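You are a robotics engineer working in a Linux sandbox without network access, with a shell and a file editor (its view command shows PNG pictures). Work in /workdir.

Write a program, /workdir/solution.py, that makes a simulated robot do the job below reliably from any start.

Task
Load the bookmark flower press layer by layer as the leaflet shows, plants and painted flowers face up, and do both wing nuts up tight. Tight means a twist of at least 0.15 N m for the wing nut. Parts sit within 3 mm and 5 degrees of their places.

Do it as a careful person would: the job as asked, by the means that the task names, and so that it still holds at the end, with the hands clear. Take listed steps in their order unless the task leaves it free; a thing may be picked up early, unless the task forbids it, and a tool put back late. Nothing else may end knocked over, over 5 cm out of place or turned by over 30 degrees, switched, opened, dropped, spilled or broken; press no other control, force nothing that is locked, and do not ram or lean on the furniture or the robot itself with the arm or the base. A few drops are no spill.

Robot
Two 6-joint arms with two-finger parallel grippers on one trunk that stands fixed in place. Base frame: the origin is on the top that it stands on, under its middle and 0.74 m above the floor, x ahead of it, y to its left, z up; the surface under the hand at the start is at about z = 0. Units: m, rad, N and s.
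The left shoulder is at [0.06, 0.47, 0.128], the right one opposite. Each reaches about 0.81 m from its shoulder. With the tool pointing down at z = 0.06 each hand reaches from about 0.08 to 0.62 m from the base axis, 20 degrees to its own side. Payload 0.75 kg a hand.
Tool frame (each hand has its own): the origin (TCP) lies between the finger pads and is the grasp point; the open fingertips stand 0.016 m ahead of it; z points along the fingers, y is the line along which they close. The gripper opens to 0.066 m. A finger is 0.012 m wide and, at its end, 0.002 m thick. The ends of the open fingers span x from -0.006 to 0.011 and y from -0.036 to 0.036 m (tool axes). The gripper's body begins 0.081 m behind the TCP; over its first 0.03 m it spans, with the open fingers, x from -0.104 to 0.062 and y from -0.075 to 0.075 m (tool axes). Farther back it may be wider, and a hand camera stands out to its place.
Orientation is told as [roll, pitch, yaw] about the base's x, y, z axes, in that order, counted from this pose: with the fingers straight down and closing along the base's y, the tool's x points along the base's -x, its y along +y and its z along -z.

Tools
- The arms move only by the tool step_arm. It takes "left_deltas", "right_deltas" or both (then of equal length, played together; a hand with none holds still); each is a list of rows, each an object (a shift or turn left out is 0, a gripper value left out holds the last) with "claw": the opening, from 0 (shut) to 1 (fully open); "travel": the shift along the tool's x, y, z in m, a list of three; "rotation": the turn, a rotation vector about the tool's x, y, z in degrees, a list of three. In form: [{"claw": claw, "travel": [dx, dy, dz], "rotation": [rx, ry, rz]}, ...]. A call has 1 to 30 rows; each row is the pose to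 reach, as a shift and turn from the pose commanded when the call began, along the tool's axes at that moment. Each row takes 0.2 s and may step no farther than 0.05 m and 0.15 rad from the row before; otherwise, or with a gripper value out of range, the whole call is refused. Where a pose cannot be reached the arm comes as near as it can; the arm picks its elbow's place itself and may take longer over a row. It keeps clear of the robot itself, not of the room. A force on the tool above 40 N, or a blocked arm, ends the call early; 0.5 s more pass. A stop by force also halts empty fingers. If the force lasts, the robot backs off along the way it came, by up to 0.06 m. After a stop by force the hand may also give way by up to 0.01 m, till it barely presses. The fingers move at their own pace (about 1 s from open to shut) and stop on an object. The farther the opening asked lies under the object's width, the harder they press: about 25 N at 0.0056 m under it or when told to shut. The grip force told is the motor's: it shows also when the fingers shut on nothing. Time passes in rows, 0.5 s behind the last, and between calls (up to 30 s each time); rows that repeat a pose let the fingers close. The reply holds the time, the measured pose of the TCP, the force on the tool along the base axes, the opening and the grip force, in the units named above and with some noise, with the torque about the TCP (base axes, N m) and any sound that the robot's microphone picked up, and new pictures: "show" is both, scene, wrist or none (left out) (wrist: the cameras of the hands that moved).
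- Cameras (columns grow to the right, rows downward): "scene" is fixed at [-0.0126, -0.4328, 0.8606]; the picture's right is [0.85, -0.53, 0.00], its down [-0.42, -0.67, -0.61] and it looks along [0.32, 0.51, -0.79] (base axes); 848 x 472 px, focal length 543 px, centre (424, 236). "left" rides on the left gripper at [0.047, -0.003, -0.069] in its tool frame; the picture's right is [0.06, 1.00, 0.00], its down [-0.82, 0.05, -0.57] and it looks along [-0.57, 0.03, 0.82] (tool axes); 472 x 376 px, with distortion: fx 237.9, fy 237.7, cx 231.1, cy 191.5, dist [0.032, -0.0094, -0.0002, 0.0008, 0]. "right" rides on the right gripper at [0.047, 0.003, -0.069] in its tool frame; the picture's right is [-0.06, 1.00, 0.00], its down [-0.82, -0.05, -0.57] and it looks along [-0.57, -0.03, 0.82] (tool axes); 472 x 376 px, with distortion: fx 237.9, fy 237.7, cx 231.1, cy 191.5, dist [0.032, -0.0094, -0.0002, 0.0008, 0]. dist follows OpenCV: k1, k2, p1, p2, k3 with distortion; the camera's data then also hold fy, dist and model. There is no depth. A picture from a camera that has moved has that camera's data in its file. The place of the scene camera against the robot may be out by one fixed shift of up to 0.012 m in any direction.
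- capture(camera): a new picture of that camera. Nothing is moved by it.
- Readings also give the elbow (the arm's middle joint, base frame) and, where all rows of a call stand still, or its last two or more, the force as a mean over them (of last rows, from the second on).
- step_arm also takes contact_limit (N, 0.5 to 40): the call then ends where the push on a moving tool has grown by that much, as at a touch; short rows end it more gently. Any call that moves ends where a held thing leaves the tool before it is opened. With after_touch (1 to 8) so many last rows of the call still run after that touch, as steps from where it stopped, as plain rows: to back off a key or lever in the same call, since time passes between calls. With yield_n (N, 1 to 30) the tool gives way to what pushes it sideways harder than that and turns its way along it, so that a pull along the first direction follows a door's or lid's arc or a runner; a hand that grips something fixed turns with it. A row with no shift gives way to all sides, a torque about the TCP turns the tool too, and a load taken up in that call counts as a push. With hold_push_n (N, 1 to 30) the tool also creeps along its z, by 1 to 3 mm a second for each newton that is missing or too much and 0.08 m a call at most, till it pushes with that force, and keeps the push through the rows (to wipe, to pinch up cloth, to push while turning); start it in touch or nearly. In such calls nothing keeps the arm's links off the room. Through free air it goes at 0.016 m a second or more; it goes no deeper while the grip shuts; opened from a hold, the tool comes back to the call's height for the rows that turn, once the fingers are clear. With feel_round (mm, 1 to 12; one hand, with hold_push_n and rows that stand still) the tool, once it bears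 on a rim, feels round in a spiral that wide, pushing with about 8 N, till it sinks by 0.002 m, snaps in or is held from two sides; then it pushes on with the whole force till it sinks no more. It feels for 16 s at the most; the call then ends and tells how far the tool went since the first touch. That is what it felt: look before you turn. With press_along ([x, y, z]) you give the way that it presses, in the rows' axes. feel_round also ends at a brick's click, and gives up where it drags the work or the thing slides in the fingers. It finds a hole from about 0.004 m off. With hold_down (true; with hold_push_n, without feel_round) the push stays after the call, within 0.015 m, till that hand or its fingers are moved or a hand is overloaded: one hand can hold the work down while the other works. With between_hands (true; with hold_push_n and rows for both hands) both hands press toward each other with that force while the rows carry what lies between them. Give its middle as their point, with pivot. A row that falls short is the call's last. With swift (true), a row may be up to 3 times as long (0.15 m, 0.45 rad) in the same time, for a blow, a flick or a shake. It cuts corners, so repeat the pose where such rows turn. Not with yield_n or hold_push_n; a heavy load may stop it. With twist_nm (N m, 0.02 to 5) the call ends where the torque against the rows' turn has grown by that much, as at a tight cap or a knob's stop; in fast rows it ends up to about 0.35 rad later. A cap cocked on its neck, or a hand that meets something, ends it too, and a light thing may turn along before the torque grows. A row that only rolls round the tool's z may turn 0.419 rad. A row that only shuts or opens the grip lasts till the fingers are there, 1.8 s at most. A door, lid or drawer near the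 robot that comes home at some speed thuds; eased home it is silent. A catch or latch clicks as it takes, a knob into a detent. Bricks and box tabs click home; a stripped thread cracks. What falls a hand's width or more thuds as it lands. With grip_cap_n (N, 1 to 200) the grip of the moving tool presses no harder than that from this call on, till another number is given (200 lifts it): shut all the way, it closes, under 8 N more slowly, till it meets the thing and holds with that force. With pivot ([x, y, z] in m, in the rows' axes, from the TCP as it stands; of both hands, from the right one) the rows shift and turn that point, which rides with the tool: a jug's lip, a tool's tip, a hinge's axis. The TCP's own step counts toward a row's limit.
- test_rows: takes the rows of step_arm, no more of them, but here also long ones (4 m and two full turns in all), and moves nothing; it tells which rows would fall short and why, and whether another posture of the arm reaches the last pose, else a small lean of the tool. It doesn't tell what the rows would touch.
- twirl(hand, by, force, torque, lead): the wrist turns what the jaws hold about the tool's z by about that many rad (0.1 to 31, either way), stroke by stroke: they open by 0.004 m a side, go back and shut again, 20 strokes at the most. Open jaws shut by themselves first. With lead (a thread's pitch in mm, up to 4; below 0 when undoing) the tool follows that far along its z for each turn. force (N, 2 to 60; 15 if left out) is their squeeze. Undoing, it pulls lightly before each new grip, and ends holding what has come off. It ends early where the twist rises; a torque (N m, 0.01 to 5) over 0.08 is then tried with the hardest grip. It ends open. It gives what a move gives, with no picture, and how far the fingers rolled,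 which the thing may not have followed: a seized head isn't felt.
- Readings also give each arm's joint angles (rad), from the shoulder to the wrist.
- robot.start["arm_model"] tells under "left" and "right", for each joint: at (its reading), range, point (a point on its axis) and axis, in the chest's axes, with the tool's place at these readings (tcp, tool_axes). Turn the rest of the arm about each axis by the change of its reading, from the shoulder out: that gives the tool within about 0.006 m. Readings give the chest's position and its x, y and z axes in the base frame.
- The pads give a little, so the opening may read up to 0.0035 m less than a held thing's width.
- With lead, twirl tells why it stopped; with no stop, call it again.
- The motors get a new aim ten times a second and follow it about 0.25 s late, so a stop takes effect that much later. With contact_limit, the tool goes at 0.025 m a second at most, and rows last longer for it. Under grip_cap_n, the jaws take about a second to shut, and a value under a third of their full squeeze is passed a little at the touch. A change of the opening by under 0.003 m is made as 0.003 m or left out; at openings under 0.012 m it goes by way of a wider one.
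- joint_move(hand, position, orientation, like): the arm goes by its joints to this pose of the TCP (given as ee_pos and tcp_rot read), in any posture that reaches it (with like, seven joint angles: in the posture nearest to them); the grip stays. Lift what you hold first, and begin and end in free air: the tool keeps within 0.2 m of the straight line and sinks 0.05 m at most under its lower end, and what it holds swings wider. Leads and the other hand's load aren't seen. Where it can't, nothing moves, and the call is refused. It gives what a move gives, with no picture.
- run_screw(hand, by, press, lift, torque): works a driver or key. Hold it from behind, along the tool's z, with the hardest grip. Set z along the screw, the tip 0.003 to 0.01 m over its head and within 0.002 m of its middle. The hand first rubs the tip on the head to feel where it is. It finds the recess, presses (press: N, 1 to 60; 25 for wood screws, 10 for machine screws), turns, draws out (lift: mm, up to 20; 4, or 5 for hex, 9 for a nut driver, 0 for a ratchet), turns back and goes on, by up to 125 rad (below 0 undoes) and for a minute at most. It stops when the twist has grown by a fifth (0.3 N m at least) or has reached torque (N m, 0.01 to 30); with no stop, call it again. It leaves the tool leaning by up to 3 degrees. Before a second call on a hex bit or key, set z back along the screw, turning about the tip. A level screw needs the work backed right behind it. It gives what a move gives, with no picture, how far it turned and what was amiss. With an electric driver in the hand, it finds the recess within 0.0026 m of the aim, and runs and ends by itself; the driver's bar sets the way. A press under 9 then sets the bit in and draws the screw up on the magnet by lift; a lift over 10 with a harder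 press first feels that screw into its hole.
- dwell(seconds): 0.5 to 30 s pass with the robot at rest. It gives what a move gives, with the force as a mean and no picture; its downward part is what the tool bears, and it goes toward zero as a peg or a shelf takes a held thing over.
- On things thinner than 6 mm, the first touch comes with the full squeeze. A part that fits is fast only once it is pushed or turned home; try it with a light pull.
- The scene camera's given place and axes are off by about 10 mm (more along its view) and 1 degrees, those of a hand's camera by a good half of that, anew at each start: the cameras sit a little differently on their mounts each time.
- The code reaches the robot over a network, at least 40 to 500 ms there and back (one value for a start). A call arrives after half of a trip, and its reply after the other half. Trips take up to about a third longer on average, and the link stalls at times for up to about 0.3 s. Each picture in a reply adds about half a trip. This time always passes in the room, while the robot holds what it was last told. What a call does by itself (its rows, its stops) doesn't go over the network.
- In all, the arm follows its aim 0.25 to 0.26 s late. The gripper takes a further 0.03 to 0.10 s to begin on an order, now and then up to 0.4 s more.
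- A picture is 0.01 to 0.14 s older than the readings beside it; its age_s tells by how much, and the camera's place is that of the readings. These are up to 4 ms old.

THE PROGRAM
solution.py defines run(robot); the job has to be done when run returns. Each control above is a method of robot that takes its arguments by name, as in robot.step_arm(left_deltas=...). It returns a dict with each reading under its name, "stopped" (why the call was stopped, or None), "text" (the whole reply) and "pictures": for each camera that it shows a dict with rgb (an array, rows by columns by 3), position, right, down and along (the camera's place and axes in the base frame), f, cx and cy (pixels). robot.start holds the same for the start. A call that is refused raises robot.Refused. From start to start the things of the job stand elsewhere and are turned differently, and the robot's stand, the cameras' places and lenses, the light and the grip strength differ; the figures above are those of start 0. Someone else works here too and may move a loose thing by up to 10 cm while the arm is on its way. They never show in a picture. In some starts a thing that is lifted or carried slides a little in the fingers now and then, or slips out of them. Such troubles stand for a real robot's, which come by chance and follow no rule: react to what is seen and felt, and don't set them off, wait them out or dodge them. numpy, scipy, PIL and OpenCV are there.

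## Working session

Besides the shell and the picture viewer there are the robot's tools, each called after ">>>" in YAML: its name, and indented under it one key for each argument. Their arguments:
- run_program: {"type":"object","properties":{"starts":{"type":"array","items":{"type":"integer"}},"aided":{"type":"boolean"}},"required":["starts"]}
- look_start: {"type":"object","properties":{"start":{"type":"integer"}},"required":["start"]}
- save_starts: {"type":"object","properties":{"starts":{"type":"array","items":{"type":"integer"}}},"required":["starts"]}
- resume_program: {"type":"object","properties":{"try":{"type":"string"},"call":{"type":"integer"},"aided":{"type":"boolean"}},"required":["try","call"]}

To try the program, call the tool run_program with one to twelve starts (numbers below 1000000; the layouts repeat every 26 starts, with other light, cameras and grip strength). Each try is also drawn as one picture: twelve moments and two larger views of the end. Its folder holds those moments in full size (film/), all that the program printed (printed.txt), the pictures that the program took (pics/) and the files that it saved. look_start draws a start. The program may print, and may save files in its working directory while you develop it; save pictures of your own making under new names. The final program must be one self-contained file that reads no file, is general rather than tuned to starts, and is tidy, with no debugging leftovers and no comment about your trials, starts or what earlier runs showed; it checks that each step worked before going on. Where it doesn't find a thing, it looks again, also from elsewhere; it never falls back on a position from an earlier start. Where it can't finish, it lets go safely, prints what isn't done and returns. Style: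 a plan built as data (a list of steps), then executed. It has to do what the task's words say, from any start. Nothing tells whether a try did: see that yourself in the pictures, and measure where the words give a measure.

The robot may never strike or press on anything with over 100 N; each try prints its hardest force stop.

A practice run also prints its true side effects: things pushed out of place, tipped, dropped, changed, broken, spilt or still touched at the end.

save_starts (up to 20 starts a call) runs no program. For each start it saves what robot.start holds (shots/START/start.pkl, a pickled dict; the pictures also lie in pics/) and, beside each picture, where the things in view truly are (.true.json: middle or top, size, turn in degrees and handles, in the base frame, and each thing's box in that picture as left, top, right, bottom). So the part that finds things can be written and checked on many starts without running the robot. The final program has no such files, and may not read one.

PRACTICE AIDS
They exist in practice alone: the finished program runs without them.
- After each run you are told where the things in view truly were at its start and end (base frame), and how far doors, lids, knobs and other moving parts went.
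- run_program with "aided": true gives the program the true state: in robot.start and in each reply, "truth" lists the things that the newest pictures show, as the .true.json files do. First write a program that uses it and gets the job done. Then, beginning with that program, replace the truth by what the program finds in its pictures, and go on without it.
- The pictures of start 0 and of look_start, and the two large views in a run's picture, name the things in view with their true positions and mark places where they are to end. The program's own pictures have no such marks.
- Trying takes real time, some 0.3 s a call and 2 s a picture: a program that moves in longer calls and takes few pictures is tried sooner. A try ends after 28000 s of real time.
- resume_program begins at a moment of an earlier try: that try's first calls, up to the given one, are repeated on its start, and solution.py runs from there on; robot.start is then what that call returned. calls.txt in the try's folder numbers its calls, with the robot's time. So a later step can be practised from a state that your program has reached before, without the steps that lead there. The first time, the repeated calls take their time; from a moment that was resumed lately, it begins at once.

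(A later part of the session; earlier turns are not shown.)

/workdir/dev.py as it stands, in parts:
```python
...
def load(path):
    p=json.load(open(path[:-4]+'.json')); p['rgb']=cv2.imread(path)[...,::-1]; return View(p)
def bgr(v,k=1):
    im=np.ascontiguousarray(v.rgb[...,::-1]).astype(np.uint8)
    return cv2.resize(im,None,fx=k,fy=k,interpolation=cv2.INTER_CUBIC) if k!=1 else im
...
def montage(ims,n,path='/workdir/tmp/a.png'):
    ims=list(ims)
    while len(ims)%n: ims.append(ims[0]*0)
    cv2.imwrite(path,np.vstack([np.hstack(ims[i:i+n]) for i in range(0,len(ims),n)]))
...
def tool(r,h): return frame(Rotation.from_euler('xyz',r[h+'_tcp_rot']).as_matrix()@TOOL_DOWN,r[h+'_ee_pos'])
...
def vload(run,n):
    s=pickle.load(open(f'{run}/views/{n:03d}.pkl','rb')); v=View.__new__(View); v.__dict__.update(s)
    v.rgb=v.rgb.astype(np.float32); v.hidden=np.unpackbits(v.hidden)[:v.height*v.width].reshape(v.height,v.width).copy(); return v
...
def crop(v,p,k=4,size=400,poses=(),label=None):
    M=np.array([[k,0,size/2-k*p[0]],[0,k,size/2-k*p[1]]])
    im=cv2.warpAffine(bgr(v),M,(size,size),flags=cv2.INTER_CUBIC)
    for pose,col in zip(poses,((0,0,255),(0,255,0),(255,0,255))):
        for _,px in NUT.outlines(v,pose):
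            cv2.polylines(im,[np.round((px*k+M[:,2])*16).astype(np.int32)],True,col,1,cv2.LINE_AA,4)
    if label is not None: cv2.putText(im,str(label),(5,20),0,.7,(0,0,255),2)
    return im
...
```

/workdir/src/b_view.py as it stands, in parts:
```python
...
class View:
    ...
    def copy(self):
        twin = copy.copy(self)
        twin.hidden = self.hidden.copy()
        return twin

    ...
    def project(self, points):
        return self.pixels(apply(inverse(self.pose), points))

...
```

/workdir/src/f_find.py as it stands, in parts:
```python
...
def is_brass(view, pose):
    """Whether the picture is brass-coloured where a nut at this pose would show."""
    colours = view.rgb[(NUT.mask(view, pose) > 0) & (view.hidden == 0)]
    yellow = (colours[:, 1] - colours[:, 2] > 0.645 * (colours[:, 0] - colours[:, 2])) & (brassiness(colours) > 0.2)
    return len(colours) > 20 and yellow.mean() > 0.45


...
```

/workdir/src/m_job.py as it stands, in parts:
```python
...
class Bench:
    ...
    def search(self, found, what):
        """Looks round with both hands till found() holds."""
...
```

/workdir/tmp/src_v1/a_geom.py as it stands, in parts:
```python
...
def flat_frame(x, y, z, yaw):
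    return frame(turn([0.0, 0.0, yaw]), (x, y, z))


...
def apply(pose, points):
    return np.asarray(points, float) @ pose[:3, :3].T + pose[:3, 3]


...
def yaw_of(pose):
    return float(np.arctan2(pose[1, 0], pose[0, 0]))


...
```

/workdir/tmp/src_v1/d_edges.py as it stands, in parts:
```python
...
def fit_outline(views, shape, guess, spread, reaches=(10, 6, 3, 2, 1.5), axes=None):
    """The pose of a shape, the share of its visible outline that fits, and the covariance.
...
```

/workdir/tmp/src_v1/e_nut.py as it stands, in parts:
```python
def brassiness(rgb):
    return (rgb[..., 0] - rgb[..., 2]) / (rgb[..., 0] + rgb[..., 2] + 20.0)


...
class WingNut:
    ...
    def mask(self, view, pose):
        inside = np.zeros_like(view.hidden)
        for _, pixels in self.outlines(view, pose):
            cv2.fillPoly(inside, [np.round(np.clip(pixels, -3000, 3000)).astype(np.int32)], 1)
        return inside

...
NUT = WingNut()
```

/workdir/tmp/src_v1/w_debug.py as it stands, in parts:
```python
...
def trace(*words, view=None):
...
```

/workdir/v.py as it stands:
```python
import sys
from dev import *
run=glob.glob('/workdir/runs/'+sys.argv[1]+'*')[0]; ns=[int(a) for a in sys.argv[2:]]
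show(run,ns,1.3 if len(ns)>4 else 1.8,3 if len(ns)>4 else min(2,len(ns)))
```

View /workdir/tmp/a.png

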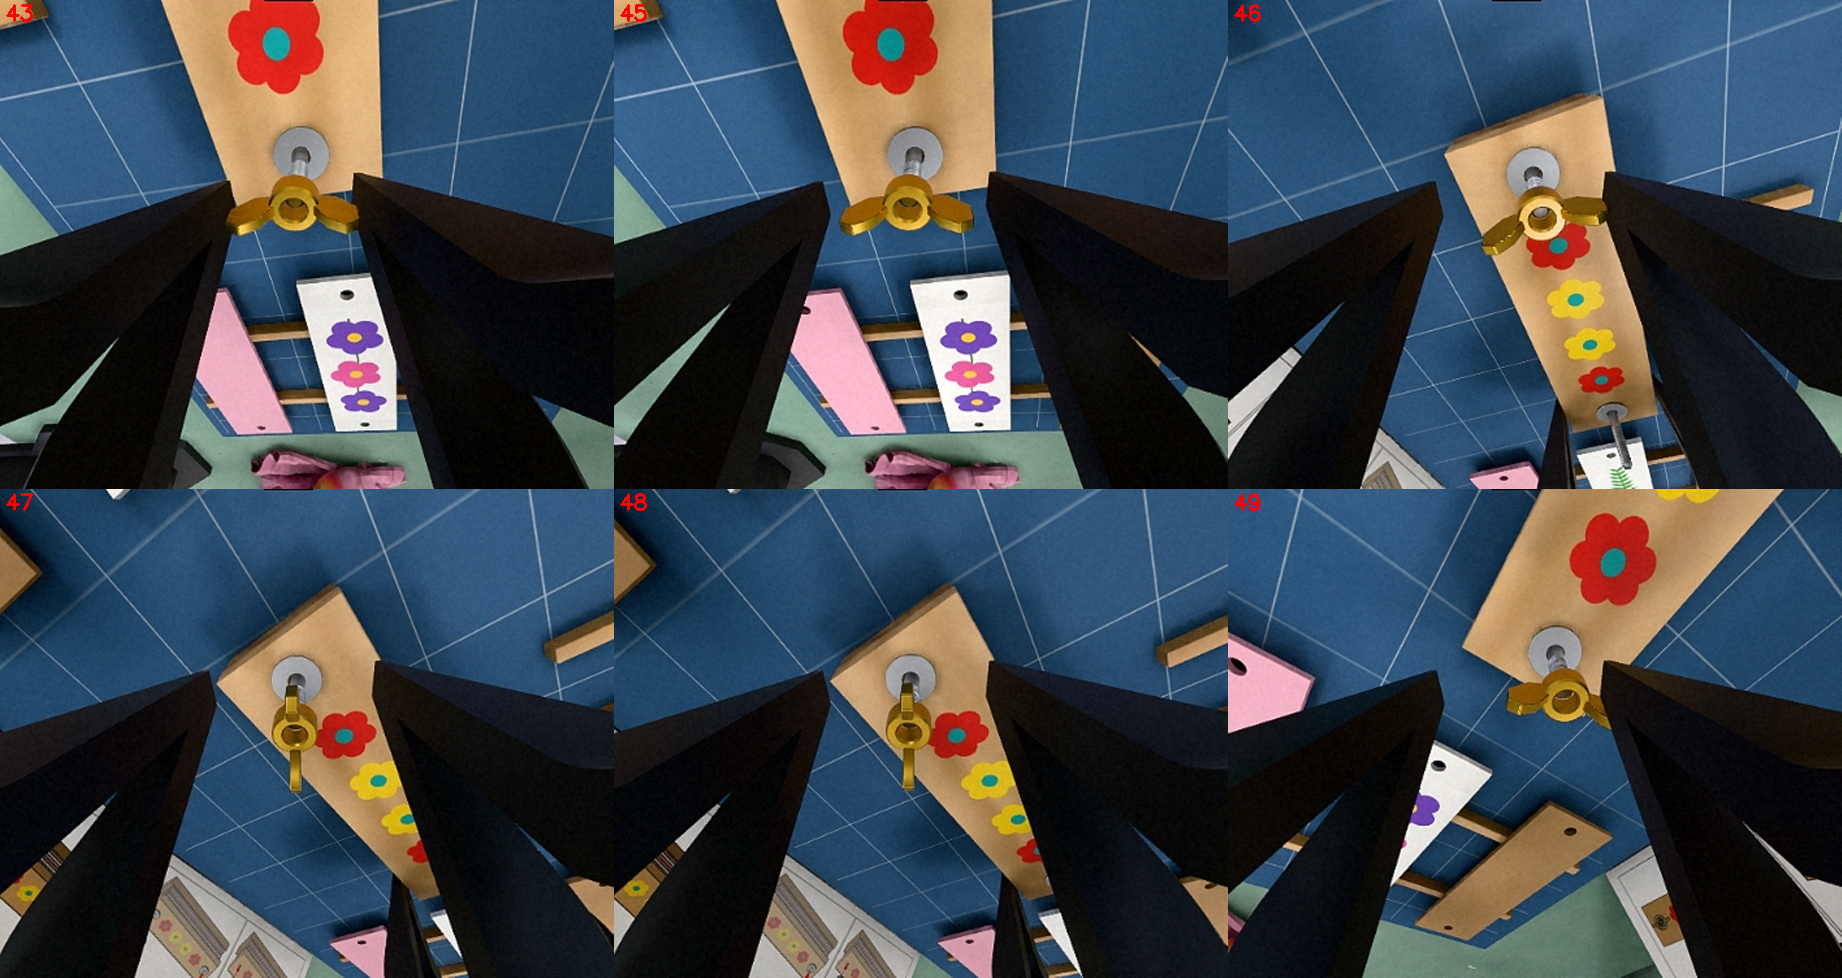

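```bash
cd /workdir; grep -E "^c(10[0-9]|11[0-9]|12[0-3]) " runs/020_start7/joints.txt | cut -c1-230; echo; grep -E "^c(17[0-9]|18[0-3]) " runs/020_start20/joints.txt | cut -c1-230; sed -n '100,112p' runs/020_start7/calls.txt | cut -c1-200
```

```text
c100 r n23 daim    0.0    0.0    0.0    0.0    0.0 5204.0 | dq   -1.4    4.0   -0.6    1.5    0.4 5198.3 | lag   -0.1   -9.0   -6.6   -1.2   -1.7    6.4 | sag   -1.6  -17.0   -7.9    1.6    0.5    0.8 | gap 32.0 F [-3.7 -5.6 -0.5]
c101 r n3 daim   -1.5   -8.0   -1.3    2.8    2.1   -5.6 | dq    0.0    0.0    0.0    0.0    0.0    0.0 | lag   -1.6  -17.0   -7.9    1.6    0.5    0.8 | sag   -1.6  -17.0   -7.9    1.6    0.5    0.8 | gap 42.9 F [2.  3.2 0.1]
c102 l n20 daim  338.1  710.8 -372.3  414.1 -616.2 -1477.0 | dq  330.7  704.4 -376.2  413.0 -610.2 -1473.6 | lag    1.9   -5.2    0.1    6.2   -3.8    0.4 | sag   -1.1  -15.6   -8.1    1.3   -0.6    2.1 | gap 65.9 F [ 1.4 -0.3  4.
c103 l n2 daim   -3.0   31.1   -8.2   -3.7   -8.3   -5.7 | dq   -0.2   29.1    1.1    3.0  -11.2  -10.1 | lag   -0.9   -3.2   -9.2   -0.6   -0.9    4.8 | sag   -1.1  -16.3   -8.1    2.5   -0.7    3.0 | gap 65.9 F [-2.4  2.6  4. ]
c104 l n5 daim   -4.6   22.6   46.8   43.7  -75.0  -51.0 | dq   -4.3   28.8   29.4   39.3  -63.1  -48.5 | lag   -1.2   -9.3    8.3    3.9  -12.8    2.4 | sag   -1.1  -15.9   -8.1    2.5    0.1    4.8 | gap 65.9 F [ 1.2 -1.6  4.5]
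c105 l n2 daim   12.7   -8.8  -12.4  -31.7    9.0   35.9 | dq    8.9   -0.6    2.9  -23.0   -5.4   31.5 | lag    2.7  -17.5   -7.0   -4.8    1.5    6.8 | sag    0.1  -18.1   -4.1    2.2   -3.8    5.4 | gap 65.9 F [ 0.6 -0.7 -1.8]
c106 l n3 daim   -2.7   -0.6    2.9    5.5   -5.4   -2.2 | dq    0.3   -0.6    1.1   -1.3   -1.9    4.7 | lag   -0.3  -17.5   -5.2    2.0   -2.0   -0.1 | sag   -0.1  -18.1   -4.1    0.7   -3.8    4.6 | gap 57.6 F [ 3.4 -2.7  0.1]
c107 l n1 daim    0.3   14.4    1.1   -1.3   -1.9    4.7 | dq    0.6    0.8   -1.3   -2.9    1.3    2.8 | lag   -0.6   -3.9   -2.8    3.7   -5.1    1.9 | sag   -0.1  -18.1   -4.1    0.7   -3.8    4.6 | gap 57.6 F [-2.7  5.1  4.2]
c109 r n11 daim    0.0    0.0    0.0    0.0    0.0 -3134.4 | dq  -18.0   -0.6    1.1    5.1    0.9 -3043.9 | lag   16.4  -16.4   -9.1   -3.5   -0.4  -89.8 | sag   -1.6  -17.0   -7.9    1.6    0.5    0.8 | gap 43.8 F [-3.  -4.7 -3.
c110 r n2 daim   12.3  -66.0   92.4  -21.1 -107.3   -2.4 | dq    9.9  -53.6   87.9  -25.4 -103.8  -72.9 | lag   18.7  -28.8   -4.6    0.7   -3.9  -19.3 | sag   -1.6  -17.0   -7.9    1.6    0.5    0.8 | gap 42.9 F [10.6 10.4  0.7]
c111 r n2 daim   12.3   11.9   -3.8    1.2   -4.5   -0.6 | dq    0.6   -1.2    2.2   -2.5   -7.0   -2.9 | lag   30.4  -15.8  -10.6    4.4   -1.4  -17.1 | sag    1.4  -16.9   -8.4    1.9    0.1   -2.2 | gap 42.9 F [6.4 0.7 1.8]
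c112 r n2 daim    4.0   -1.2    2.2   -2.5    1.9   -7.0 | dq    0.1    0.4   -0.2    0.0   -0.1    0.1 | lag   34.3  -17.3   -8.2    1.9    0.6  -24.2 | sag    1.4  -16.9   -8.4    1.9    0.5   -5.2 | gap 42.9 F [ 3.4 -1.8  0.8]
c113 r n2 daim   -0.0    0.4   -0.2    0.0   -0.1   -4.3 | dq    0.3   -0.6    0.6   -1.8   -1.0    0.7 | lag   34.1  -16.3   -9.1    3.7    1.6  -29.3 | sag    1.4  -16.9   -8.4    1.9    0.5   -5.2 | gap 43.2 F [7.6 1.5 1.2]
c114 r n2 daim    0.7   -0.6    0.6   -1.8   -1.0   -0.7 | dq    0.3    0.9   -1.5   -1.0    2.3    0.6 | lag   34.5  -17.8   -6.9    2.9   -1.8  -30.5 | sag    1.4  -16.9   -8.4    1.9    0.5   -5.2 | gap 43.2 F [ 2.7 -4.   0.1]
c115 r n2 daim    0.4    0.9   -1.5   -1.0    2.3    0.7 | dq    0.5   -0.2   -0.1   -0.9   -0.3    0.7 | lag   34.5  -16.7   -8.4    2.8    0.8  -30.6 | sag    1.4  -16.9   -8.4    1.9    0.5   -5.2 | gap 43.2 F [ 2.6 -4.7 -0.5]
c116 r n2 daim    0.4   -0.2   -0.1   -0.9   -0.3    0.6 | dq   -0.1   -0.3    0.4   -0.0   -0.2   -0.1 | lag   35.0  -16.7   -8.9    1.9    0.7  -29.8 | sag    1.4  -16.9   -8.4    1.9    0.5   -5.2 | gap 43.2 F [7.3 2.4 2. ]
c117 r n2 daim    0.0   -0.3    0.4   -0.0   -0.2    0.0 | dq    0.2   -0.2    0.4    0.0   -0.1    0.2 | lag   34.8  -16.7   -8.8    1.9    0.7  -30.0 | sag    1.4  -16.9   -8.4    1.9    0.5   -5.2 | gap 42.9 F [7.6 1.3 2. ]
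c118 r n1 daim  -33.4   -0.2    0.4    0.0   -0.1   24.7 | dq   -0.0    0.5   -0.8    0.0    0.3   -0.0 | lag    1.4  -17.4   -7.6    1.9    0.2   -5.2 | sag    1.4  -16.9   -8.4    1.9    0.5   -5.2 | gap 43.2 F [2.9 3.2 1.1]
c119 r n25 daim    0.0    0.0    0.0    0.0    0.0 3129.2 | dq   -9.9    0.0    0.5   -2.0   10.4  340.6 | lag   11.3  -17.4   -8.1    3.9  -10.2 2783.4 | sag    1.4  -16.9   -8.4    1.9    0.5   -5.2 | gap 2.2 F [4.3 4.4 2.9]
c120 r n3 daim   -9.9    0.5   -0.3   -2.0   10.8 -2788.7 | dq    0.9   -0.8   -5.7   -0.5    2.3   -7.0 | lag    0.5  -16.1   -2.7    2.4   -1.8    1.8 | sag    1.4  -16.9   -8.4    1.9    0.5   -5.2 | gap 42.9 F [ 4.4  3.9 -3.9]
c122 r n4 daim    0.0    0.0    0.0    0.0    0.0  -29.5 | dq   -0.7   -1.1   -1.0    0.8    0.2  -21.9 | lag    1.2  -15.0   -1.7    1.6   -2.1   -5.9 | sag    1.4  -16.9   -8.4    1.9    0.5   -5.2 | gap 42.9 F [ 5.   4.9 -2.7]
c123 r n7 daim    0.0    0.0    0.0    0.0    0.0 2000.0 | dq   13.4   -2.3    1.4    2.3   -2.0 1985.9 | lag  -12.2  -12.7   -3.2   -0.8   -0.1    8.3 | sag    1.4  -16.9   -8.4    1.9    0.5   -5.2 | gap 43.2 F [-0.5  1.9 -5.9]

c170 r n19 daim  321.3  708.2 -395.7  383.6 -610.9 -1442.6 | dq  319.9  693.2 -383.0  378.4 -609.2 -1431.7 | lag    5.1   -1.5   -9.8    3.6    0.9    0.7 | sag    3.0  -13.2   -5.7    1.8    0.4    3.5 | gap 66.1 F [1.9 1.7 4.9]
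c171 r n2 daim   -2.5   27.3    4.1    7.8  -27.5  -25.2 | dq    0.9   28.7    1.5   14.0  -24.3  -25.3 | lag    1.8   -2.8   -7.2   -2.5   -2.3    0.8 | sag    2.6  -13.3   -5.7    1.7    1.8    4.0 | gap 66.1 F [1.4 1.3 4.4]
c172 r n2 daim   -9.2  -10.9    1.5   20.5    3.7  -19.6 | dq   -3.0   -0.4    3.7    9.7   -3.0  -11.3 | lag   -4.4  -13.4   -9.4    8.3    4.5   -7.5 | sag    2.6  -13.8   -5.7   -0.1    1.5    4.3 | gap 66.1 F [3.8 4.7 0.8]
c173 r n4 daim    2.2   40.2   26.2   11.2  -51.9  -21.3 | dq    0.0   33.7   20.9   13.6  -46.1  -20.5 | lag   -2.2   -7.0   -4.1    5.9   -1.3   -8.3 | sag    1.4  -13.8   -5.7    1.8    1.5    1.9 | gap 66.1 F [-0.3 -2.6  2.3]
c174 r n2 daim    3.6   -8.9  -19.2  -10.3   15.5    7.7 | dq    0.1    1.4  -10.3  -10.4   13.9    5.7 | lag    1.3  -17.2  -13.0    5.9    0.3   -6.2 | sag    1.4  -15.8   -7.0    2.6    1.6   -0.5 | gap 66.1 F [-3.5 -3.1 -2.8]
c175 r n2 daim    0.1    1.4   -3.8   -1.7   -0.0    5.7 | dq    0.0   -1.1   -1.4    2.6   -0.9   -3.1 | lag    1.4  -14.7  -15.4    1.6    1.2    2.5 | sag    1.4  -15.8   -7.3    4.2    0.3   -0.5 | gap 66.1 F [-5.5 -6.  -2.8]
c176 r n3 daim    0.0   -1.1    8.1    2.6   -0.9   -3.1 | dq    1.0   -0.4   -0.1   -1.2   -0.6    3.7 | lag    0.4  -15.5   -7.2    5.4    0.9   -4.3 | sag    1.4  -15.8   -7.3    4.2    0.3   -0.5 | gap 57.7 F [-3.6 -3.8 -0.2]
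c177 r n1 daim    1.0   14.6   -0.1   -1.2   -0.6    3.7 | dq   -0.0    0.0    0.0    0.0   -0.0   -0.0 | lag    1.4   -0.8   -7.3    4.2    0.3   -0.5 | sag    1.4  -15.8   -7.3    4.2    0.3   -0.5 | gap 57.7 F [0.1 0.4 5.6]
c179 l n11 daim    0.0    0.0    0.0    0.0    0.0 3140.9 | dq    0.2   -2.5    1.2    1.7   -2.7 3133.8 | lag   -2.3  -14.4   -5.7    0.2   -2.2    3.6 | sag   -1.7  -16.1   -6.1    0.3   -0.7   -2.7 | gap 42.9 F [-4.4  5.1 -1.8]
c180 l n7 daim    0.0    0.0    0.0    0.0    0.0 -2000.0 | dq   -2.2   -0.1   -0.2   -0.3   -1.9 -1991.1 | lag   -0.0  -14.3   -5.5    0.5   -0.2   -5.3 | sag   -1.7  -16.1   -6.1    0.3   -0.7   -2.7 | gap 42.9 F [-2.1  2.4 -0.3
c181 l n8 daim    0.0    0.0    0.0    0.0    0.0 1995.7 | dq   -0.4    1.0   -1.6    0.2    1.6 1983.5 | lag    0.4  -15.3   -4.0    0.4   -1.9    7.0 | sag   -1.7  -16.1   -6.1    0.3   -0.7   -2.7 | gap 42.9 F [ 3.3 -1.9 -0.7]
c182 l n4 daim    0.0    0.0    0.0    0.0    0.0  252.3 | dq   -0.2   -0.4    0.6    0.7   -0.2  256.1 | lag    0.6  -14.9   -4.6   -0.3   -1.6    3.1 | sag   -1.7  -16.1   -6.1    0.3   -0.7   -2.7 | gap 42.9 F [-1.7  1.2 -1.8]
c183 l n2 daim  -28.3   64.0  -85.1   34.5   57.6  -39.1 | dq  -25.0   53.2  -71.4   31.3   52.5  -30.4 | lag   -2.7   -4.1  -18.2    2.9    3.4   -5.5 | sag   -1.7  -16.1   -6.1    0.3   -0.7   -2.7 | gap 42.9 F [-9.1 11.2 -2.9]
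100 220.9 s step_arm
101 222.8 s step_arm
102 227.6 s step_arm
103 229.1 s step_arm
104 230.9 s step_arm
105 232.1 s step_arm
106 233.7 s step_arm
107 234.7 s step_arm
108 235.0 s capture
109 238.2 s step_arm
110 240.0 s step_arm
111 241.2 s step_arm
112 242.4 s step_arm
```

```bash
cd /workdir; cat > t.py <<'E'
from dev import *
for run,n in (('runs/020_start7',44),('runs/020_start20',63),('runs/020_start21',None),('runs/020_start5',None),('runs/020_start6',None),('runs/020_start8',None)):
    import re
    for line in open(run+'/trace.txt'):
        m=re.search(r'v(\d+) look',line)
        if m:
            v=vload(run,int(m.group(1)))
            lean=np.arccos(-v.tool[2,2])
            if lean>0.4 and abs(v.tool[1,3])<0.1 and v.tool[2,3]<0.08 and abs(v.tool[0,3]+.015)<.02: print(run,m.group(1),'lean %.2f'%lean,v.tool[:3,3]*1e3)
E
python t.py; python v.py 020_start20 61 62 63 64 65 66
```

```text
runs/020_start7 44 lean 0.45 [-15.4562  77.1921  72.1202]
runs/020_start20 44 lean 0.60 [-14.2347 -75.8764  71.7759]
runs/020_start20 63 lean 0.45 [-21.8744 -78.0001  69.4825]
runs/020_start21 44 lean 0.47 [-14.9095 -74.47    78.0442]
runs/020_start5 44 lean 0.60 [-13.9413  80.1604  71.4525]
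runs/020_start6 55 lean 0.44 [-17.7432  76.8397  69.3865]
runs/020_start6 75 lean 0.45 [-15.4967  80.7445  70.9044]
runs/020_start8 51 lean 0.74 [-15.8195 -81.1572  68.8135]
```

View /workdir/tmp/a.png

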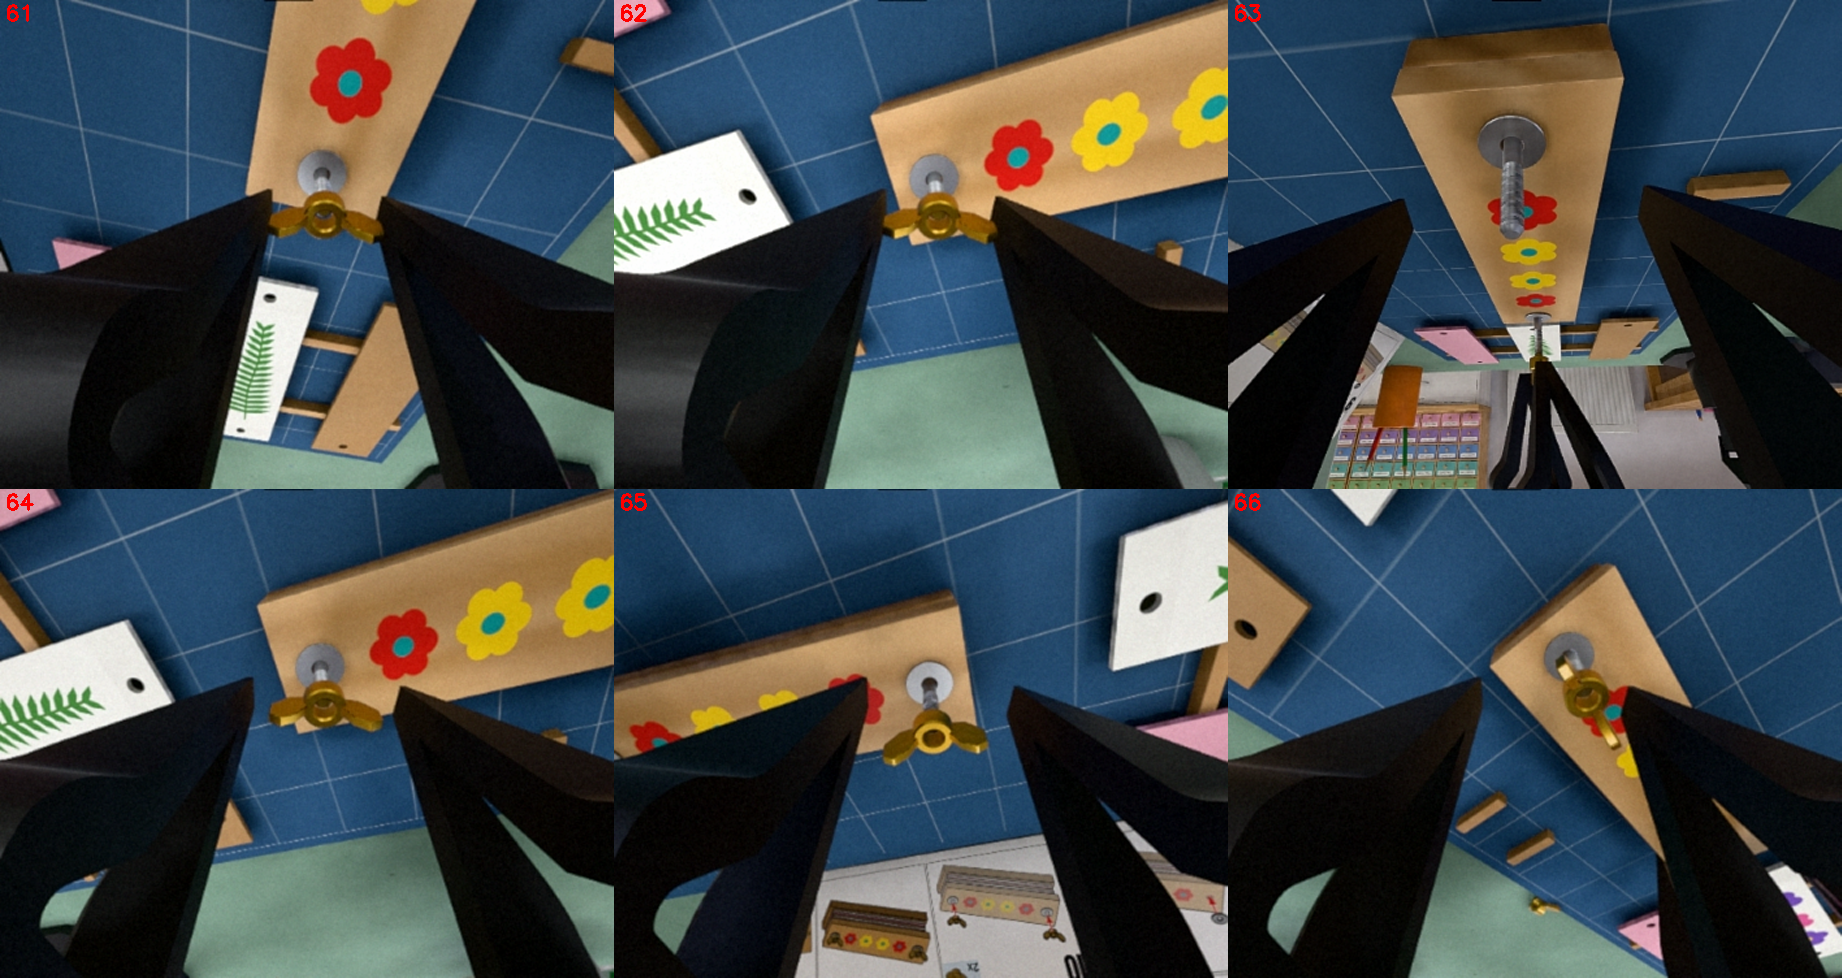

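```bash
cd /workdir; cat > t.py <<'E'
from dev import *
ims=[]
for run,ns in (('runs/020_start5',(49,50,52)),('runs/020_start8',(56,57,58,59)),('runs/020_start6',(57,))):
    for n in ns:
        v=vload(run,n)
        p=v.tool[:3,3].copy(); p[2]=0.0648
        best=None
        for yaw in (yaw_of(v.tool)+np.pi/2, yaw_of(v.tool)+np.pi/2+1, yaw_of(v.tool)+np.pi/2-1):
            f=fit_outline([v],NUT,flat_frame(*p,yaw),np.array([0.002, 0.002, 0.0015, 0.004, 0.004, 0.3]),(10,6,4,3,2,2))
            if best is None or f[1]>best[1]: best=f
        pose=best[0]
        colours = v.rgb[(NUT.mask(v, pose) > 0) & (v.hidden == 0)]
        r=(colours[:, 1] - colours[:, 2])/(colours[:, 0] - colours[:, 2]+1e-3)
        print(run,n,'%.2f'%best[1],is_brass(v,pose),np.percentile(r,[10,30,50,70,90]),np.percentile(brassiness(colours),[10,50,90]),np.median(colours,0))
        ims.append(crop(v,v.project(apply(pose,NUT.MIDDLE)),3,400,label=n))
montage(ims,4)
E
python t.py
```

```text
runs/020_start5 49 0.93 True [0.5833 0.605  0.6346 0.7222 0.7579] [0.362  0.7531 0.8551] [120.  76.   7.]
runs/020_start5 50 0.96 False [0.5846 0.6122 0.6326 0.7355 0.7753] [0.3172 0.747  0.8795] [149.  94.  12.]
runs/020_start5 52 0.96 False [0.5858 0.6063 0.6318 0.7204 0.7536] [0.3118 0.7454 0.8621] [126.  79.   9.]
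runs/020_start8 56 0.97 True [0.5728 0.6    0.6337 0.6964 0.7342] [0.413  0.7561 0.8198] [90. 58.  3.]
runs/020_start8 57 0.99 True [0.5682 0.5977 0.6389 0.6964 0.7333] [0.3395 0.7462 0.8095] [83. 53.  3.]
runs/020_start8 58 0.94 True [0.5657 0.63   0.6739 0.7128 0.7328] [0.4133 0.6447 0.8095] [114.  79.  17.]
runs/020_start8 59 0.99 False [0.5678 0.5977 0.64   0.6949 0.7328] [0.3296 0.7455 0.8113] [84. 53.  3.]
runs/020_start6 57 0.24 False [0.4865 0.551  0.5877 0.6522 0.7273] [-0.0225  0.298   0.7075] [188. 158. 107.]
```

View /workdir/tmp/a.png

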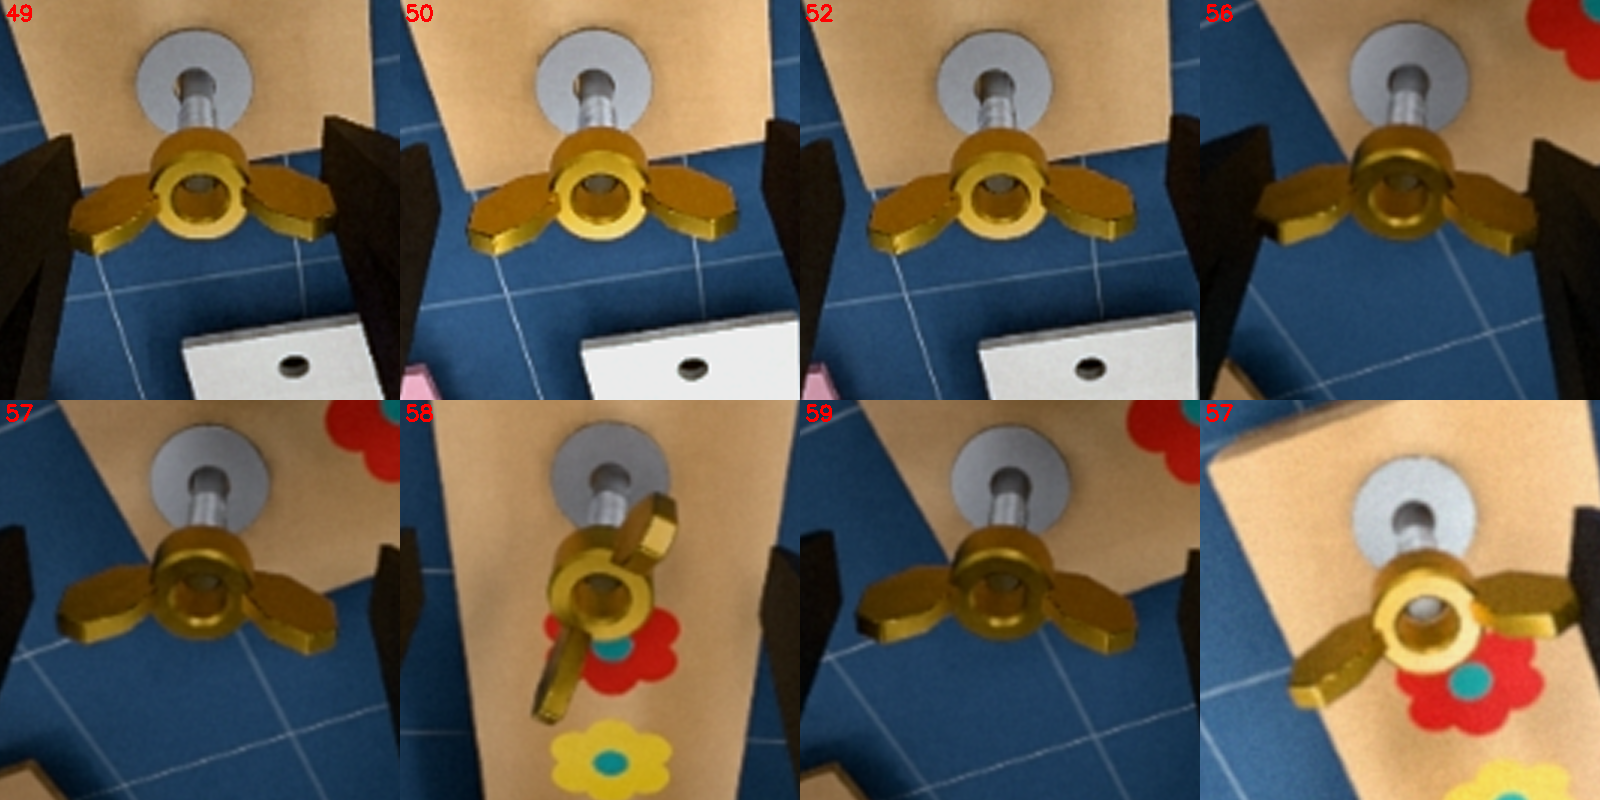

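```bash
cd /workdir; for s in 10 17 12; do echo "#### $s"; sed -n '/=== STEP nut/,$p' runs/020_start$s/trace.txt | grep -v "TRUTH [cpflgb]" | cut -c1-200 | tail -22; tail -9 runs/020_start$s/joints.txt | cut -c1-230; done
```

```text
#### 10
c82 t156 === STEP nut 1
c83 t158 v35 look right n 2143 surprise [ 0.3 -0.   0.3  1.3 -1.4  0.8] odd 1 tool [ -42.  -129.3  170.4]
c83 t158 noted [('wing nut', [-100.0, -69.0, 6.0]), ('wing nut', [-164.0, 74.0, 13.0])]
c85 t166 v36 look left n 1338 surprise [-0.066 -0.04  -0.088  0.176 -0.143  0.333] odd 0 tool [-157.6   68.5   64.5]
c85 t166 noted [('wing nut', [-165.0, 73.0, 10.0]), ('wing nut', [-97.0, -76.0, 13.0])]
c86 t170 v37 look left n 1046 surprise [ 0.1  0.2  0.2 -0.8  0.4 -1.2] odd 1 tool [-155.4   68.2   66.2]
c86 t170 noted [('wing nut', [-164.0, 73.0, 11.0]), ('wing nut', [-95.0, -79.0, 11.0])]
c86 t170 nut [-164.2   73.3   12.9] axis [-0.1  1.  -0. ] wings [0.699 0.052 0.714] 0.80
c88 t181 v38 look left n 998 surprise [ 0.2 -0.1  0.4  1.3  3.1 -1.8] odd 4 tool [-172.2   91.9   52.5]
c88 t181 take nut left lean -29.999999999999996 moved [ 0.1 -0.  -0.1 -2.5 -2.3 -1.2] grip [ 0.   0.  12.5] 0.9943740292137804
c89 t182 settle 1 worst 0.48
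c96 t190 settle 6 worst 4.94
c96 t190 TROUBLE the fingers do not get down round the part
c96 t190    TRUTH washer [0.361, 0.067, 0.036] -136.0 0 
c96 t190    TRUTH washer [0.36, -0.098, 0.036] -32.0 0 
c96 t190    TRUTH wing nut [0.21, 0.067, 0.013] -176.0 92 
c96 t190    TRUTH wing nut [0.273, -0.081, 0.015] -151.0 90 
c96 t190 STATE end saved at call 96
c88 l n10 daim   -4.8  116.3  151.4 -480.4 -187.6 -150.4 | dq    4.5   94.3  157.9 -488.4 -184.8 -143.9 | lag   -4.3    0.7   -4.6  -11.0   -2.7    6.4 | sag   -0.8  -16.0   -6.1    0.3   -2.2    0.9 | gap 45.0 F [-1.3 -0.9  3.8]
c89 l n2 daim    8.0   29.7   -2.9  -60.5    1.5   66.9 | dq   -1.7   28.7    1.5  -65.9   -4.0   71.1 | lag    5.4    1.7   -8.9   -5.6    2.8    2.1 | sag   -0.8  -16.0   -7.5   -3.4   -1.2    0.9 | gap 45.0 F [-1.1  1.9  3.4]
c90 l n5 daim   -1.0   54.8   24.7 -179.7  -17.5  191.4 | dq    7.2   52.1   16.8 -176.4  -11.0  189.7 | lag   -2.8    4.3   -1.0   -8.9   -3.7    3.8 | sag   -0.8  -14.3   -7.5   -3.5   -1.2    0.1 | gap 44.6 F [-2.8  3.6 10.1]
c91 l n2 daim   -8.4    5.5   -5.9    4.0    2.7  -11.0 | dq    0.4    0.9   -1.4    2.5    0.1   -9.7 | lag  -11.5    8.9   -5.5   -7.4   -1.1    2.4 | sag   -2.8  -11.7   -6.9   -4.9   -1.0   -0.1 | gap 44.4 F [-3.7 11.   9.9]
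c92 l n2 daim   -2.5    4.5   -1.4    9.4    0.1   -0.6 | dq    0.2    1.9    0.2  -12.2    0.8   20.0 | lag  -14.2   11.5   -7.1   14.2   -1.8  -18.2 | sag   -2.8  -11.7   -6.9   -4.9   -1.0    1.9 | gap 44.0 F [-5.   9.6 12.7]
c93 l n2 daim  -14.2  -23.1    0.2   23.5  -27.8  -36.3 | dq  -15.4   -4.7   -4.0   29.3  -28.8  -46.2 | lag  -13.0   -6.9   -2.9    8.4   -0.8   -8.2 | sag   -2.8  -11.7   -6.9   -4.9   -1.0    1.9 | gap 44.8 F [-3.9 -1.9  2.6]
c94 l n2 daim   25.2   21.0   -4.0  -10.2   42.7   29.5 | dq   17.4    6.8   -1.4  -11.4   39.2   34.5 | lag   -5.2    7.2   -5.5    9.5    2.7  -13.2 | sag   -4.9  -11.7   -6.9   -1.9   -0.0    0.1 | gap 44.8 F [-2.4  3.1 10.6]
c95 l n2 daim  -19.9  -16.8   -1.4   32.4  -33.1  -53.2 | dq  -14.2   -4.8   -1.8   27.2  -28.3  -45.2 | lag  -10.8   -4.8   -5.1   14.7   -2.1  -21.2 | sag   -5.9   -9.6   -6.9   -1.9   -0.1   -2.9 | gap 44.8 F [-1.8 -6.   0.9]
c96 l n2 daim   18.6   19.4   -1.8  -13.6   34.8   32.0 | dq   10.2    2.9   -1.1    1.7   23.9    8.4 | lag   -2.4   11.8   -5.8   -0.6    8.9    2.4 | sag   -6.5   -9.6   -6.9    1.1    0.2   -5.9 | gap 44.6 F [-0.5  4.   7.7]
#### 17
c88 t176 === STEP nut -1
c89 t179 v35 look left n 2213 surprise [ 0.099 -0.202  0.112  0.555 -0.108 -0.013] odd 1 tool [-39.4 130.6 170.8]
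c89 t179 noted [('wing nut', [-85.0, 76.0, 10.0]), ('wing nut', [-165.0, -145.0, 6.0])]
c91 t188 v36 look right n 979 surprise [-0.3 -0.4  0.4 -0.6 -0.9  1.5] odd 4 tool [-161.1 -138.2   58.2]
c91 t188 noted [('wing nut', [-165.0, -153.0, 8.0])]
c92 t191 v37 look right n 784 surprise [ 0.   0.2 -0.3  1.3 -1.5 -1.4] odd 2 tool [-161.1 -137.8   59.5]
c92 t191 noted [('wing nut', [-86.0, 74.0, 16.0]), ('wing nut', [-164.0, -152.0, 6.0])]
c92 t191 nut [-164.6 -152.5    7.3] axis [-0.696 -0.709 -0.115] wings [-0.66   0.694 -0.288] 0.89
c94 t202 v38 look right n 705 surprise [ 0.296  0.327  0.114 -0.155  0.171 -0.12 ] odd 1 tool [-178.1 -165.    45.8]
c94 t202 take nut right lean -38.0 moved [ 0.  -0.1  0.   6.4 -4.  -2.3] grip [ 0.5  0.  12.8] 1.5981662388887425
c95 t203 settle 1 worst 0.85
c102 t212 settle 6 worst 5.58
c102 t212 TROUBLE the fingers do not get down round the part
c102 t212    TRUTH washer [0.36, 0.069, 0.035] -135.0 0 
c102 t212    TRUTH washer [0.361, -0.097, 0.035] -45.0 0 
c102 t212    TRUTH wing nut [0.284, 0.058, 0.014] -50.0 90 
c102 t212    TRUTH wing nut [0.205, -0.173, 0.006] -46.0 94 
c102 t212 STATE end saved at call 102
c94 r n2 daim    0.0    0.0    0.0    0.0    0.0    0.0 | dq    1.3    3.2    1.8  -14.8   -0.6    8.6 | lag   -5.2   -9.1    1.1   13.5   -4.1  -22.6 | sag   -1.5  -16.2   -6.2    0.5    1.6   -1.7 | gap 45.1 F [-0.6  2.1  3.7]
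c95 r n2 daim   11.4   40.2   -6.3  -34.3    4.6   54.0 | dq    0.8   35.3   -0.4  -31.7   -5.4   45.6 | lag    5.4   -4.2   -4.9   10.8    5.9  -14.1 | sag   -1.5  -16.2   -5.3    4.5    0.5   -1.7 | gap 45.1 F [ 0.8 -2.2  3.3]
c96 r n5 daim   -8.3   73.5   40.3 -301.3  -26.4  319.8 | dq    3.3   61.8   32.0 -275.9  -15.3  288.4 | lag   -6.2    7.5    3.5  -14.6   -5.2   17.2 | sag   -1.5  -16.2   -5.3    7.0    0.5   -4.7 | gap 45.6 F [-5.9 -5.7 12.8]
c97 r n2 daim    4.7    8.9   -7.2   10.1    4.6   -6.5 | dq    3.2    2.4    0.9   -7.9    5.5    5.6 | lag   -4.7   14.0   -4.7    3.4   -6.1    5.2 | sag   -1.5  -12.2   -3.8    3.0   -0.6   -0.7 | gap 45.4 F [ -3.9 -12.3  15.8
c98 r n2 daim    3.2   11.2    0.9   -6.8    5.5   11.5 | dq    1.6    2.5   -0.8   -2.6    0.7    0.4 | lag   -3.1   22.7   -2.9   -0.8   -1.3   16.3 | sag   -1.5   -9.2   -3.8    3.7   -0.6   -0.1 | gap 45.6 F [ -7.6 -17.6  24.8
c99 r n2 daim    1.6    9.1   -0.8    3.8    0.7    3.5 | dq    8.7    5.2   -0.2   -9.0   14.5   18.5 | lag  -10.2   26.6   -3.6   11.9  -15.1    1.3 | sag   -1.5   -6.2   -3.8    3.0   -0.6   -0.1 | gap 45.9 F [ -7.9 -18.1  24.5
c100 r n2 daim  -20.6  -29.8   -0.2   15.3  -30.1  -44.7 | dq  -17.1   -8.4   -2.6   21.6  -27.0  -37.4 | lag  -13.7    5.2   -1.1    5.6  -18.2   -6.1 | sag   -1.5   -3.2   -3.8    3.0   -0.6   -0.9 | gap 45.9 F [-10.1 -10.4  18.
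c101 r n2 daim    9.4   16.8   -2.6   10.2   14.6    4.8 | dq    0.0    1.1    1.2   -7.8    2.4    2.5 | lag   -4.2   20.9   -5.0   23.6   -6.0   -3.8 | sag   -4.2   -3.2   -3.8    3.2   -3.6   -1.3 | gap 45.1 F [ -5.2 -12.4  19.
c102 r n2 daim    4.1    6.2    1.2   -2.8    2.4   11.7 | dq    1.9    1.9   -1.9    4.7    2.9   -1.2 | lag   -2.0   25.2   -1.9   16.1   -6.5    9.1 | sag   -4.2   -3.2   -3.8    3.2   -3.6   -1.3 | gap 45.4 F [ -4.6 -18.   21.
#### 12
c88 t174 === STEP nut 1
c89 t177 v35 look right n 2220 surprise [ 0.1 -0.1  0.3 -1.2 -1.5 -0. ] odd 2 tool [ -40.  -127.2  172.2]
c89 t177 noted [('wing nut', [-164.0, 37.0, 18.0]), ('wing nut', [-166.0, -177.0, 14.0])]
c90 t183 v36 look right n 911 surprise [-0.5 -0.2 -0.3  1.8  0.6 -1.7] odd 4 tool [-147.1   32.5   63.9]
c90 t183 noted [('wing nut', [-165.0, 38.0, 15.0])]
c91 t186 v37 look right n 1064 surprise [-0.19   0.254 -0.016 -0.458 -0.749 -0.013] odd 1 tool [-148.2   33.4   63.3]
c91 t186 noted [('wing nut', [-165.0, 38.0, 17.0])]
c91 t186 nut [-164.9   37.6   16.4] axis [ 0.234 -0.684 -0.691] wings [1.  0.  0.3] 0.91
c92 t195 v38 look right n 899 surprise [-0.1  0.  -0.2  0.5 -2.1  0. ] odd 1 tool [-159.9   33.    52.6]
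c92 t195 take nut right lean 14.999999999999998 moved [-0.1  0.4 -0.2 -4.  -3.3 -5.8] grip [ 7.  -0.  12.1] 0.3
c93 t196 settle 1 worst 0.93
c100 t204 settle 6 worst 2.66
c101 t208 gripped 0.022 off [-0.1 -0.   3.6 34.8 -4.4  2.6]
c101 t208 TROUBLE the fingers did not close on the part
c101 t208    TRUTH washer [0.36, 0.068, 0.036] -135.0 0 
c101 t208    TRUTH washer [0.359, -0.098, 0.036] -45.0 0 
c101 t208    TRUTH wing nut [0.208, 0.018, 0.007] 1.0 89 
c101 t208    TRUTH wing nut [0.218, -0.191, 0.015] 86.0 90 
c101 t208 STATE end saved at call 101
c93 r n2 daim    7.8   25.3  -18.1    0.3    5.7   14.4 | dq   10.3   25.4    1.1   -6.0   -7.4   21.4 | lag   -1.5   -7.4  -14.2    4.5    4.3   -3.6 | sag   -0.3  -18.4   -3.1   -1.4   -3.1    1.5 | gap 46.5 F [ -3.6 -12.4   0.7
c94 r n4 daim   -0.1   20.9   48.6  -12.5  -79.4    2.3 | dq    3.3   21.5   23.4   -5.0  -61.9    2.4 | lag   -4.8   -8.0   11.0   -3.0  -13.3   -3.7 | sag   -1.5  -18.7   -3.1   -1.4   -3.1   -1.2 | gap 46.5 F [-0.8  2.7  6.3]
c95 r n2 daim    3.3  -11.2    5.0  -11.8   -5.9   15.9 | dq    4.9   -2.6   10.5  -18.0  -16.7   17.4 | lag   -6.4  -16.6    5.5    3.2   -2.5   -5.1 | sag   -1.5  -19.2    0.5   -1.2   -6.0   -1.2 | gap 46.5 F [2.  9.2 5.5]
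c96 r n2 daim   -7.1   -2.6    5.1   19.5   -1.6  -24.4 | dq   -4.7   -1.2    1.7   15.9   -1.2  -19.4 | lag   -8.8  -18.1    8.8    6.8   -2.8  -10.1 | sag   -1.5  -19.2    0.5    0.7   -4.0   -3.6 | gap 46.5 F [1.2 8.  5.3]
c97 r n2 daim    6.0   -1.2    5.3  -17.1   -1.2   22.5 | dq    1.1   -2.0    3.9   -3.2   -4.1   -1.4 | lag   -4.0  -17.2   10.2   -7.0    0.0   13.8 | sag   -2.8  -19.2    1.5    2.0   -4.0   -4.4 | gap 46.5 F [1.  7.2 2.8]
c98 r n2 daim   -5.1   -2.0    4.4    6.9  -13.7   -2.0 | dq   -0.2   -5.1   11.6   -2.5  -15.5    5.7 | lag   -8.8  -14.1    3.1    2.3    1.8    6.2 | sag   -2.8  -19.2    2.6   -0.1   -4.0   -4.4 | gap 46.5 F [ 2.7 10.2  4.7]
c99 r n2 daim   -1.0   -5.1   10.0   -2.5  -13.9   -0.4 | dq   -0.6   -3.7    8.0    2.3  -11.2   -0.9 | lag   -9.2  -15.5    5.1   -2.4   -0.8    6.6 | sag   -2.8  -19.2    1.3   -0.1   -1.4   -2.4 | gap 46.5 F [ 2.4 10.2  5.2]
c100 r n2 daim   -7.5   -3.7    8.2   23.1  -11.4  -30.0 | dq   -5.5   -2.2    3.8   19.0   -4.3  -16.9 | lag  -11.2  -17.0    9.5    1.7   -7.9   -6.5 | sag   -2.8  -19.2    0.9   -0.1   -0.3   -2.4 | gap 46.5 F [1.3 9.3 5.6]
c101 r n3 daim    6.7   -2.2   -7.5   -1.9    6.2    4.1 | dq   -1.6   -4.8    2.5   -0.6   -1.2   -0.8 | lag   -2.9  -14.5   -0.5    0.4   -0.5   -1.7 | sag   -4.4  -19.2    2.0   -0.2   -1.7   -2.4 | gap 22.0 F [1.5 4.4 2.7]
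```

```bash
cd /workdir; cat > t.py <<'E'
from dev import *
ims=[]
for s in (10,17,12):
    for n in (36,37,38):
        v=vload('runs/020_start%d'%s,n)
        im=bgr(v,1.2); cv2.putText(im,'%d/%d'%(s,n),(5,20),0,.7,(0,0,255),2); ims.append(im)
montage(ims,3)
E
python t.py; ls runs/020_start10 runs/020_start10/film | head -40
python - <<'E'
import json,glob
for s in range(26):
    f=sorted(glob.glob('/workdir/shots/%d/pics/*scene*.true.json'%s))
    t=json.load(open(f[0]))
    t=t if isinstance(t,list) else t.get('things',t)
    y0={0:.035,20:.035,14:.085,19:.085,22:.085}.get(s,-.015)
    print(s,[([round((x['centre'][0]-.375)*1e3),round((x['centre'][1]-y0)*1e3),round(x['centre'][2]*1e3)],x.get('yaw'),x.get('tilt')) for x in t if 'nut' in x['name']])
E
```

```text
runs/020_start10:
calls.txt
film
film.png
joints.txt
pics
printed.txt
solution.py
state_end.pkl
trace.txt
views

runs/020_start10/film:
00_0s.png
01_13s.png
02_39s.png
03_58s.png
04_70s.png
05_82s.png
06_101s.png
07_115s.png
08_129s.png
09_144s.png
10_178s.png
11_190s.png
0 [([-95, 83, 15], -43.0, 90), ([-236, -135, 7], -124.0, 90)]
1 [([-168, 124, 9], -148.0, 117), ([-160, -34, 15], -152.0, 90)]
2 [([-143, 62, 15], -11.0, 90), ([-165, -47, 7], 136.0, 85)]
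3 [([-153, 72, 13], 99.0, 118), ([-153, -98, 15], -17.0, 90)]
4 [([-175, 117, 7], -43.0, 90), ([-163, -129, 7], 116.0, 85)]
5 [([-153, 75, 15], -39.0, 90), ([-137, -132, 15], -8.0, 90)]
6 [([-150, 101, 15], 177.0, 90), ([-210, -119, 7], 46.0, 90)]
7 [([-150, 90, 15], 16.0, 90), ([-126, -129, 15], -153.0, 90)]
8 [([-246, 162, 7], 3.0, 90), ([-217, -110, 7], 58.0, 90)]
9 [([-172, 63, 9], 80.0, 0), ([-234, -128, 7], 48.0, 90)]
10 [([-159, 82, 15], -175.0, 90), ([-100, -66, 15], -151.0, 90)]
11 [([-174, 61, 7], -88.0, 90), ([-158, -202, 15], -62.0, 90)]
12 [([-162, 32, 11], -1.0, 135), ([-157, -175, 15], 86.0, 90)]
13 [([-100, 125, 15], 16.0, 90), ([-109, -110, 15], 165.0, 90)]
14 [([-158, 16, 15], -177.0, 90), ([-146, -129, 15], -118.0, 90)]
15 [([-166, 48, 11], -2.0, 91), ([-94, -119, 15], -55.0, 90)]
16 [([-177, 88, 7], -123.0, 90), ([-66, -130, 15], -169.0, 90)]
17 [([-92, 74, 15], -50.0, 90), ([-170, -159, 7], -46.0, 100)]
18 [([-81, 64, 15], 175.0, 90), ([-180, -64, 7], 10.0, 90)]
19 [([-139, 129, 15], -54.0, 90), ([-298, -15, 7], 103.0, 90)]
20 [([-77, 126, 15], 136.0, 90), ([-164, -104, 11], -9.0, 131)]
21 [([-170, 31, 9], 132.0, 9), ([-173, -142, 9], 83.0, 0)]
22 [([-102, 77, 15], 149.0, 90), ([-115, -124, 15], 165.0, 90)]
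23 [([-168, 105, 7], -174.0, 91), ([-82, -61, 15], -91.0, 90)]
24 [([-167, 102, 7], 46.0, 87), ([-111, -123, 15], -132.0, 90)]
25 [([-74, 85, 15], 83.0, 90), ([-176, -141, 7], -85.0, 90)]
```

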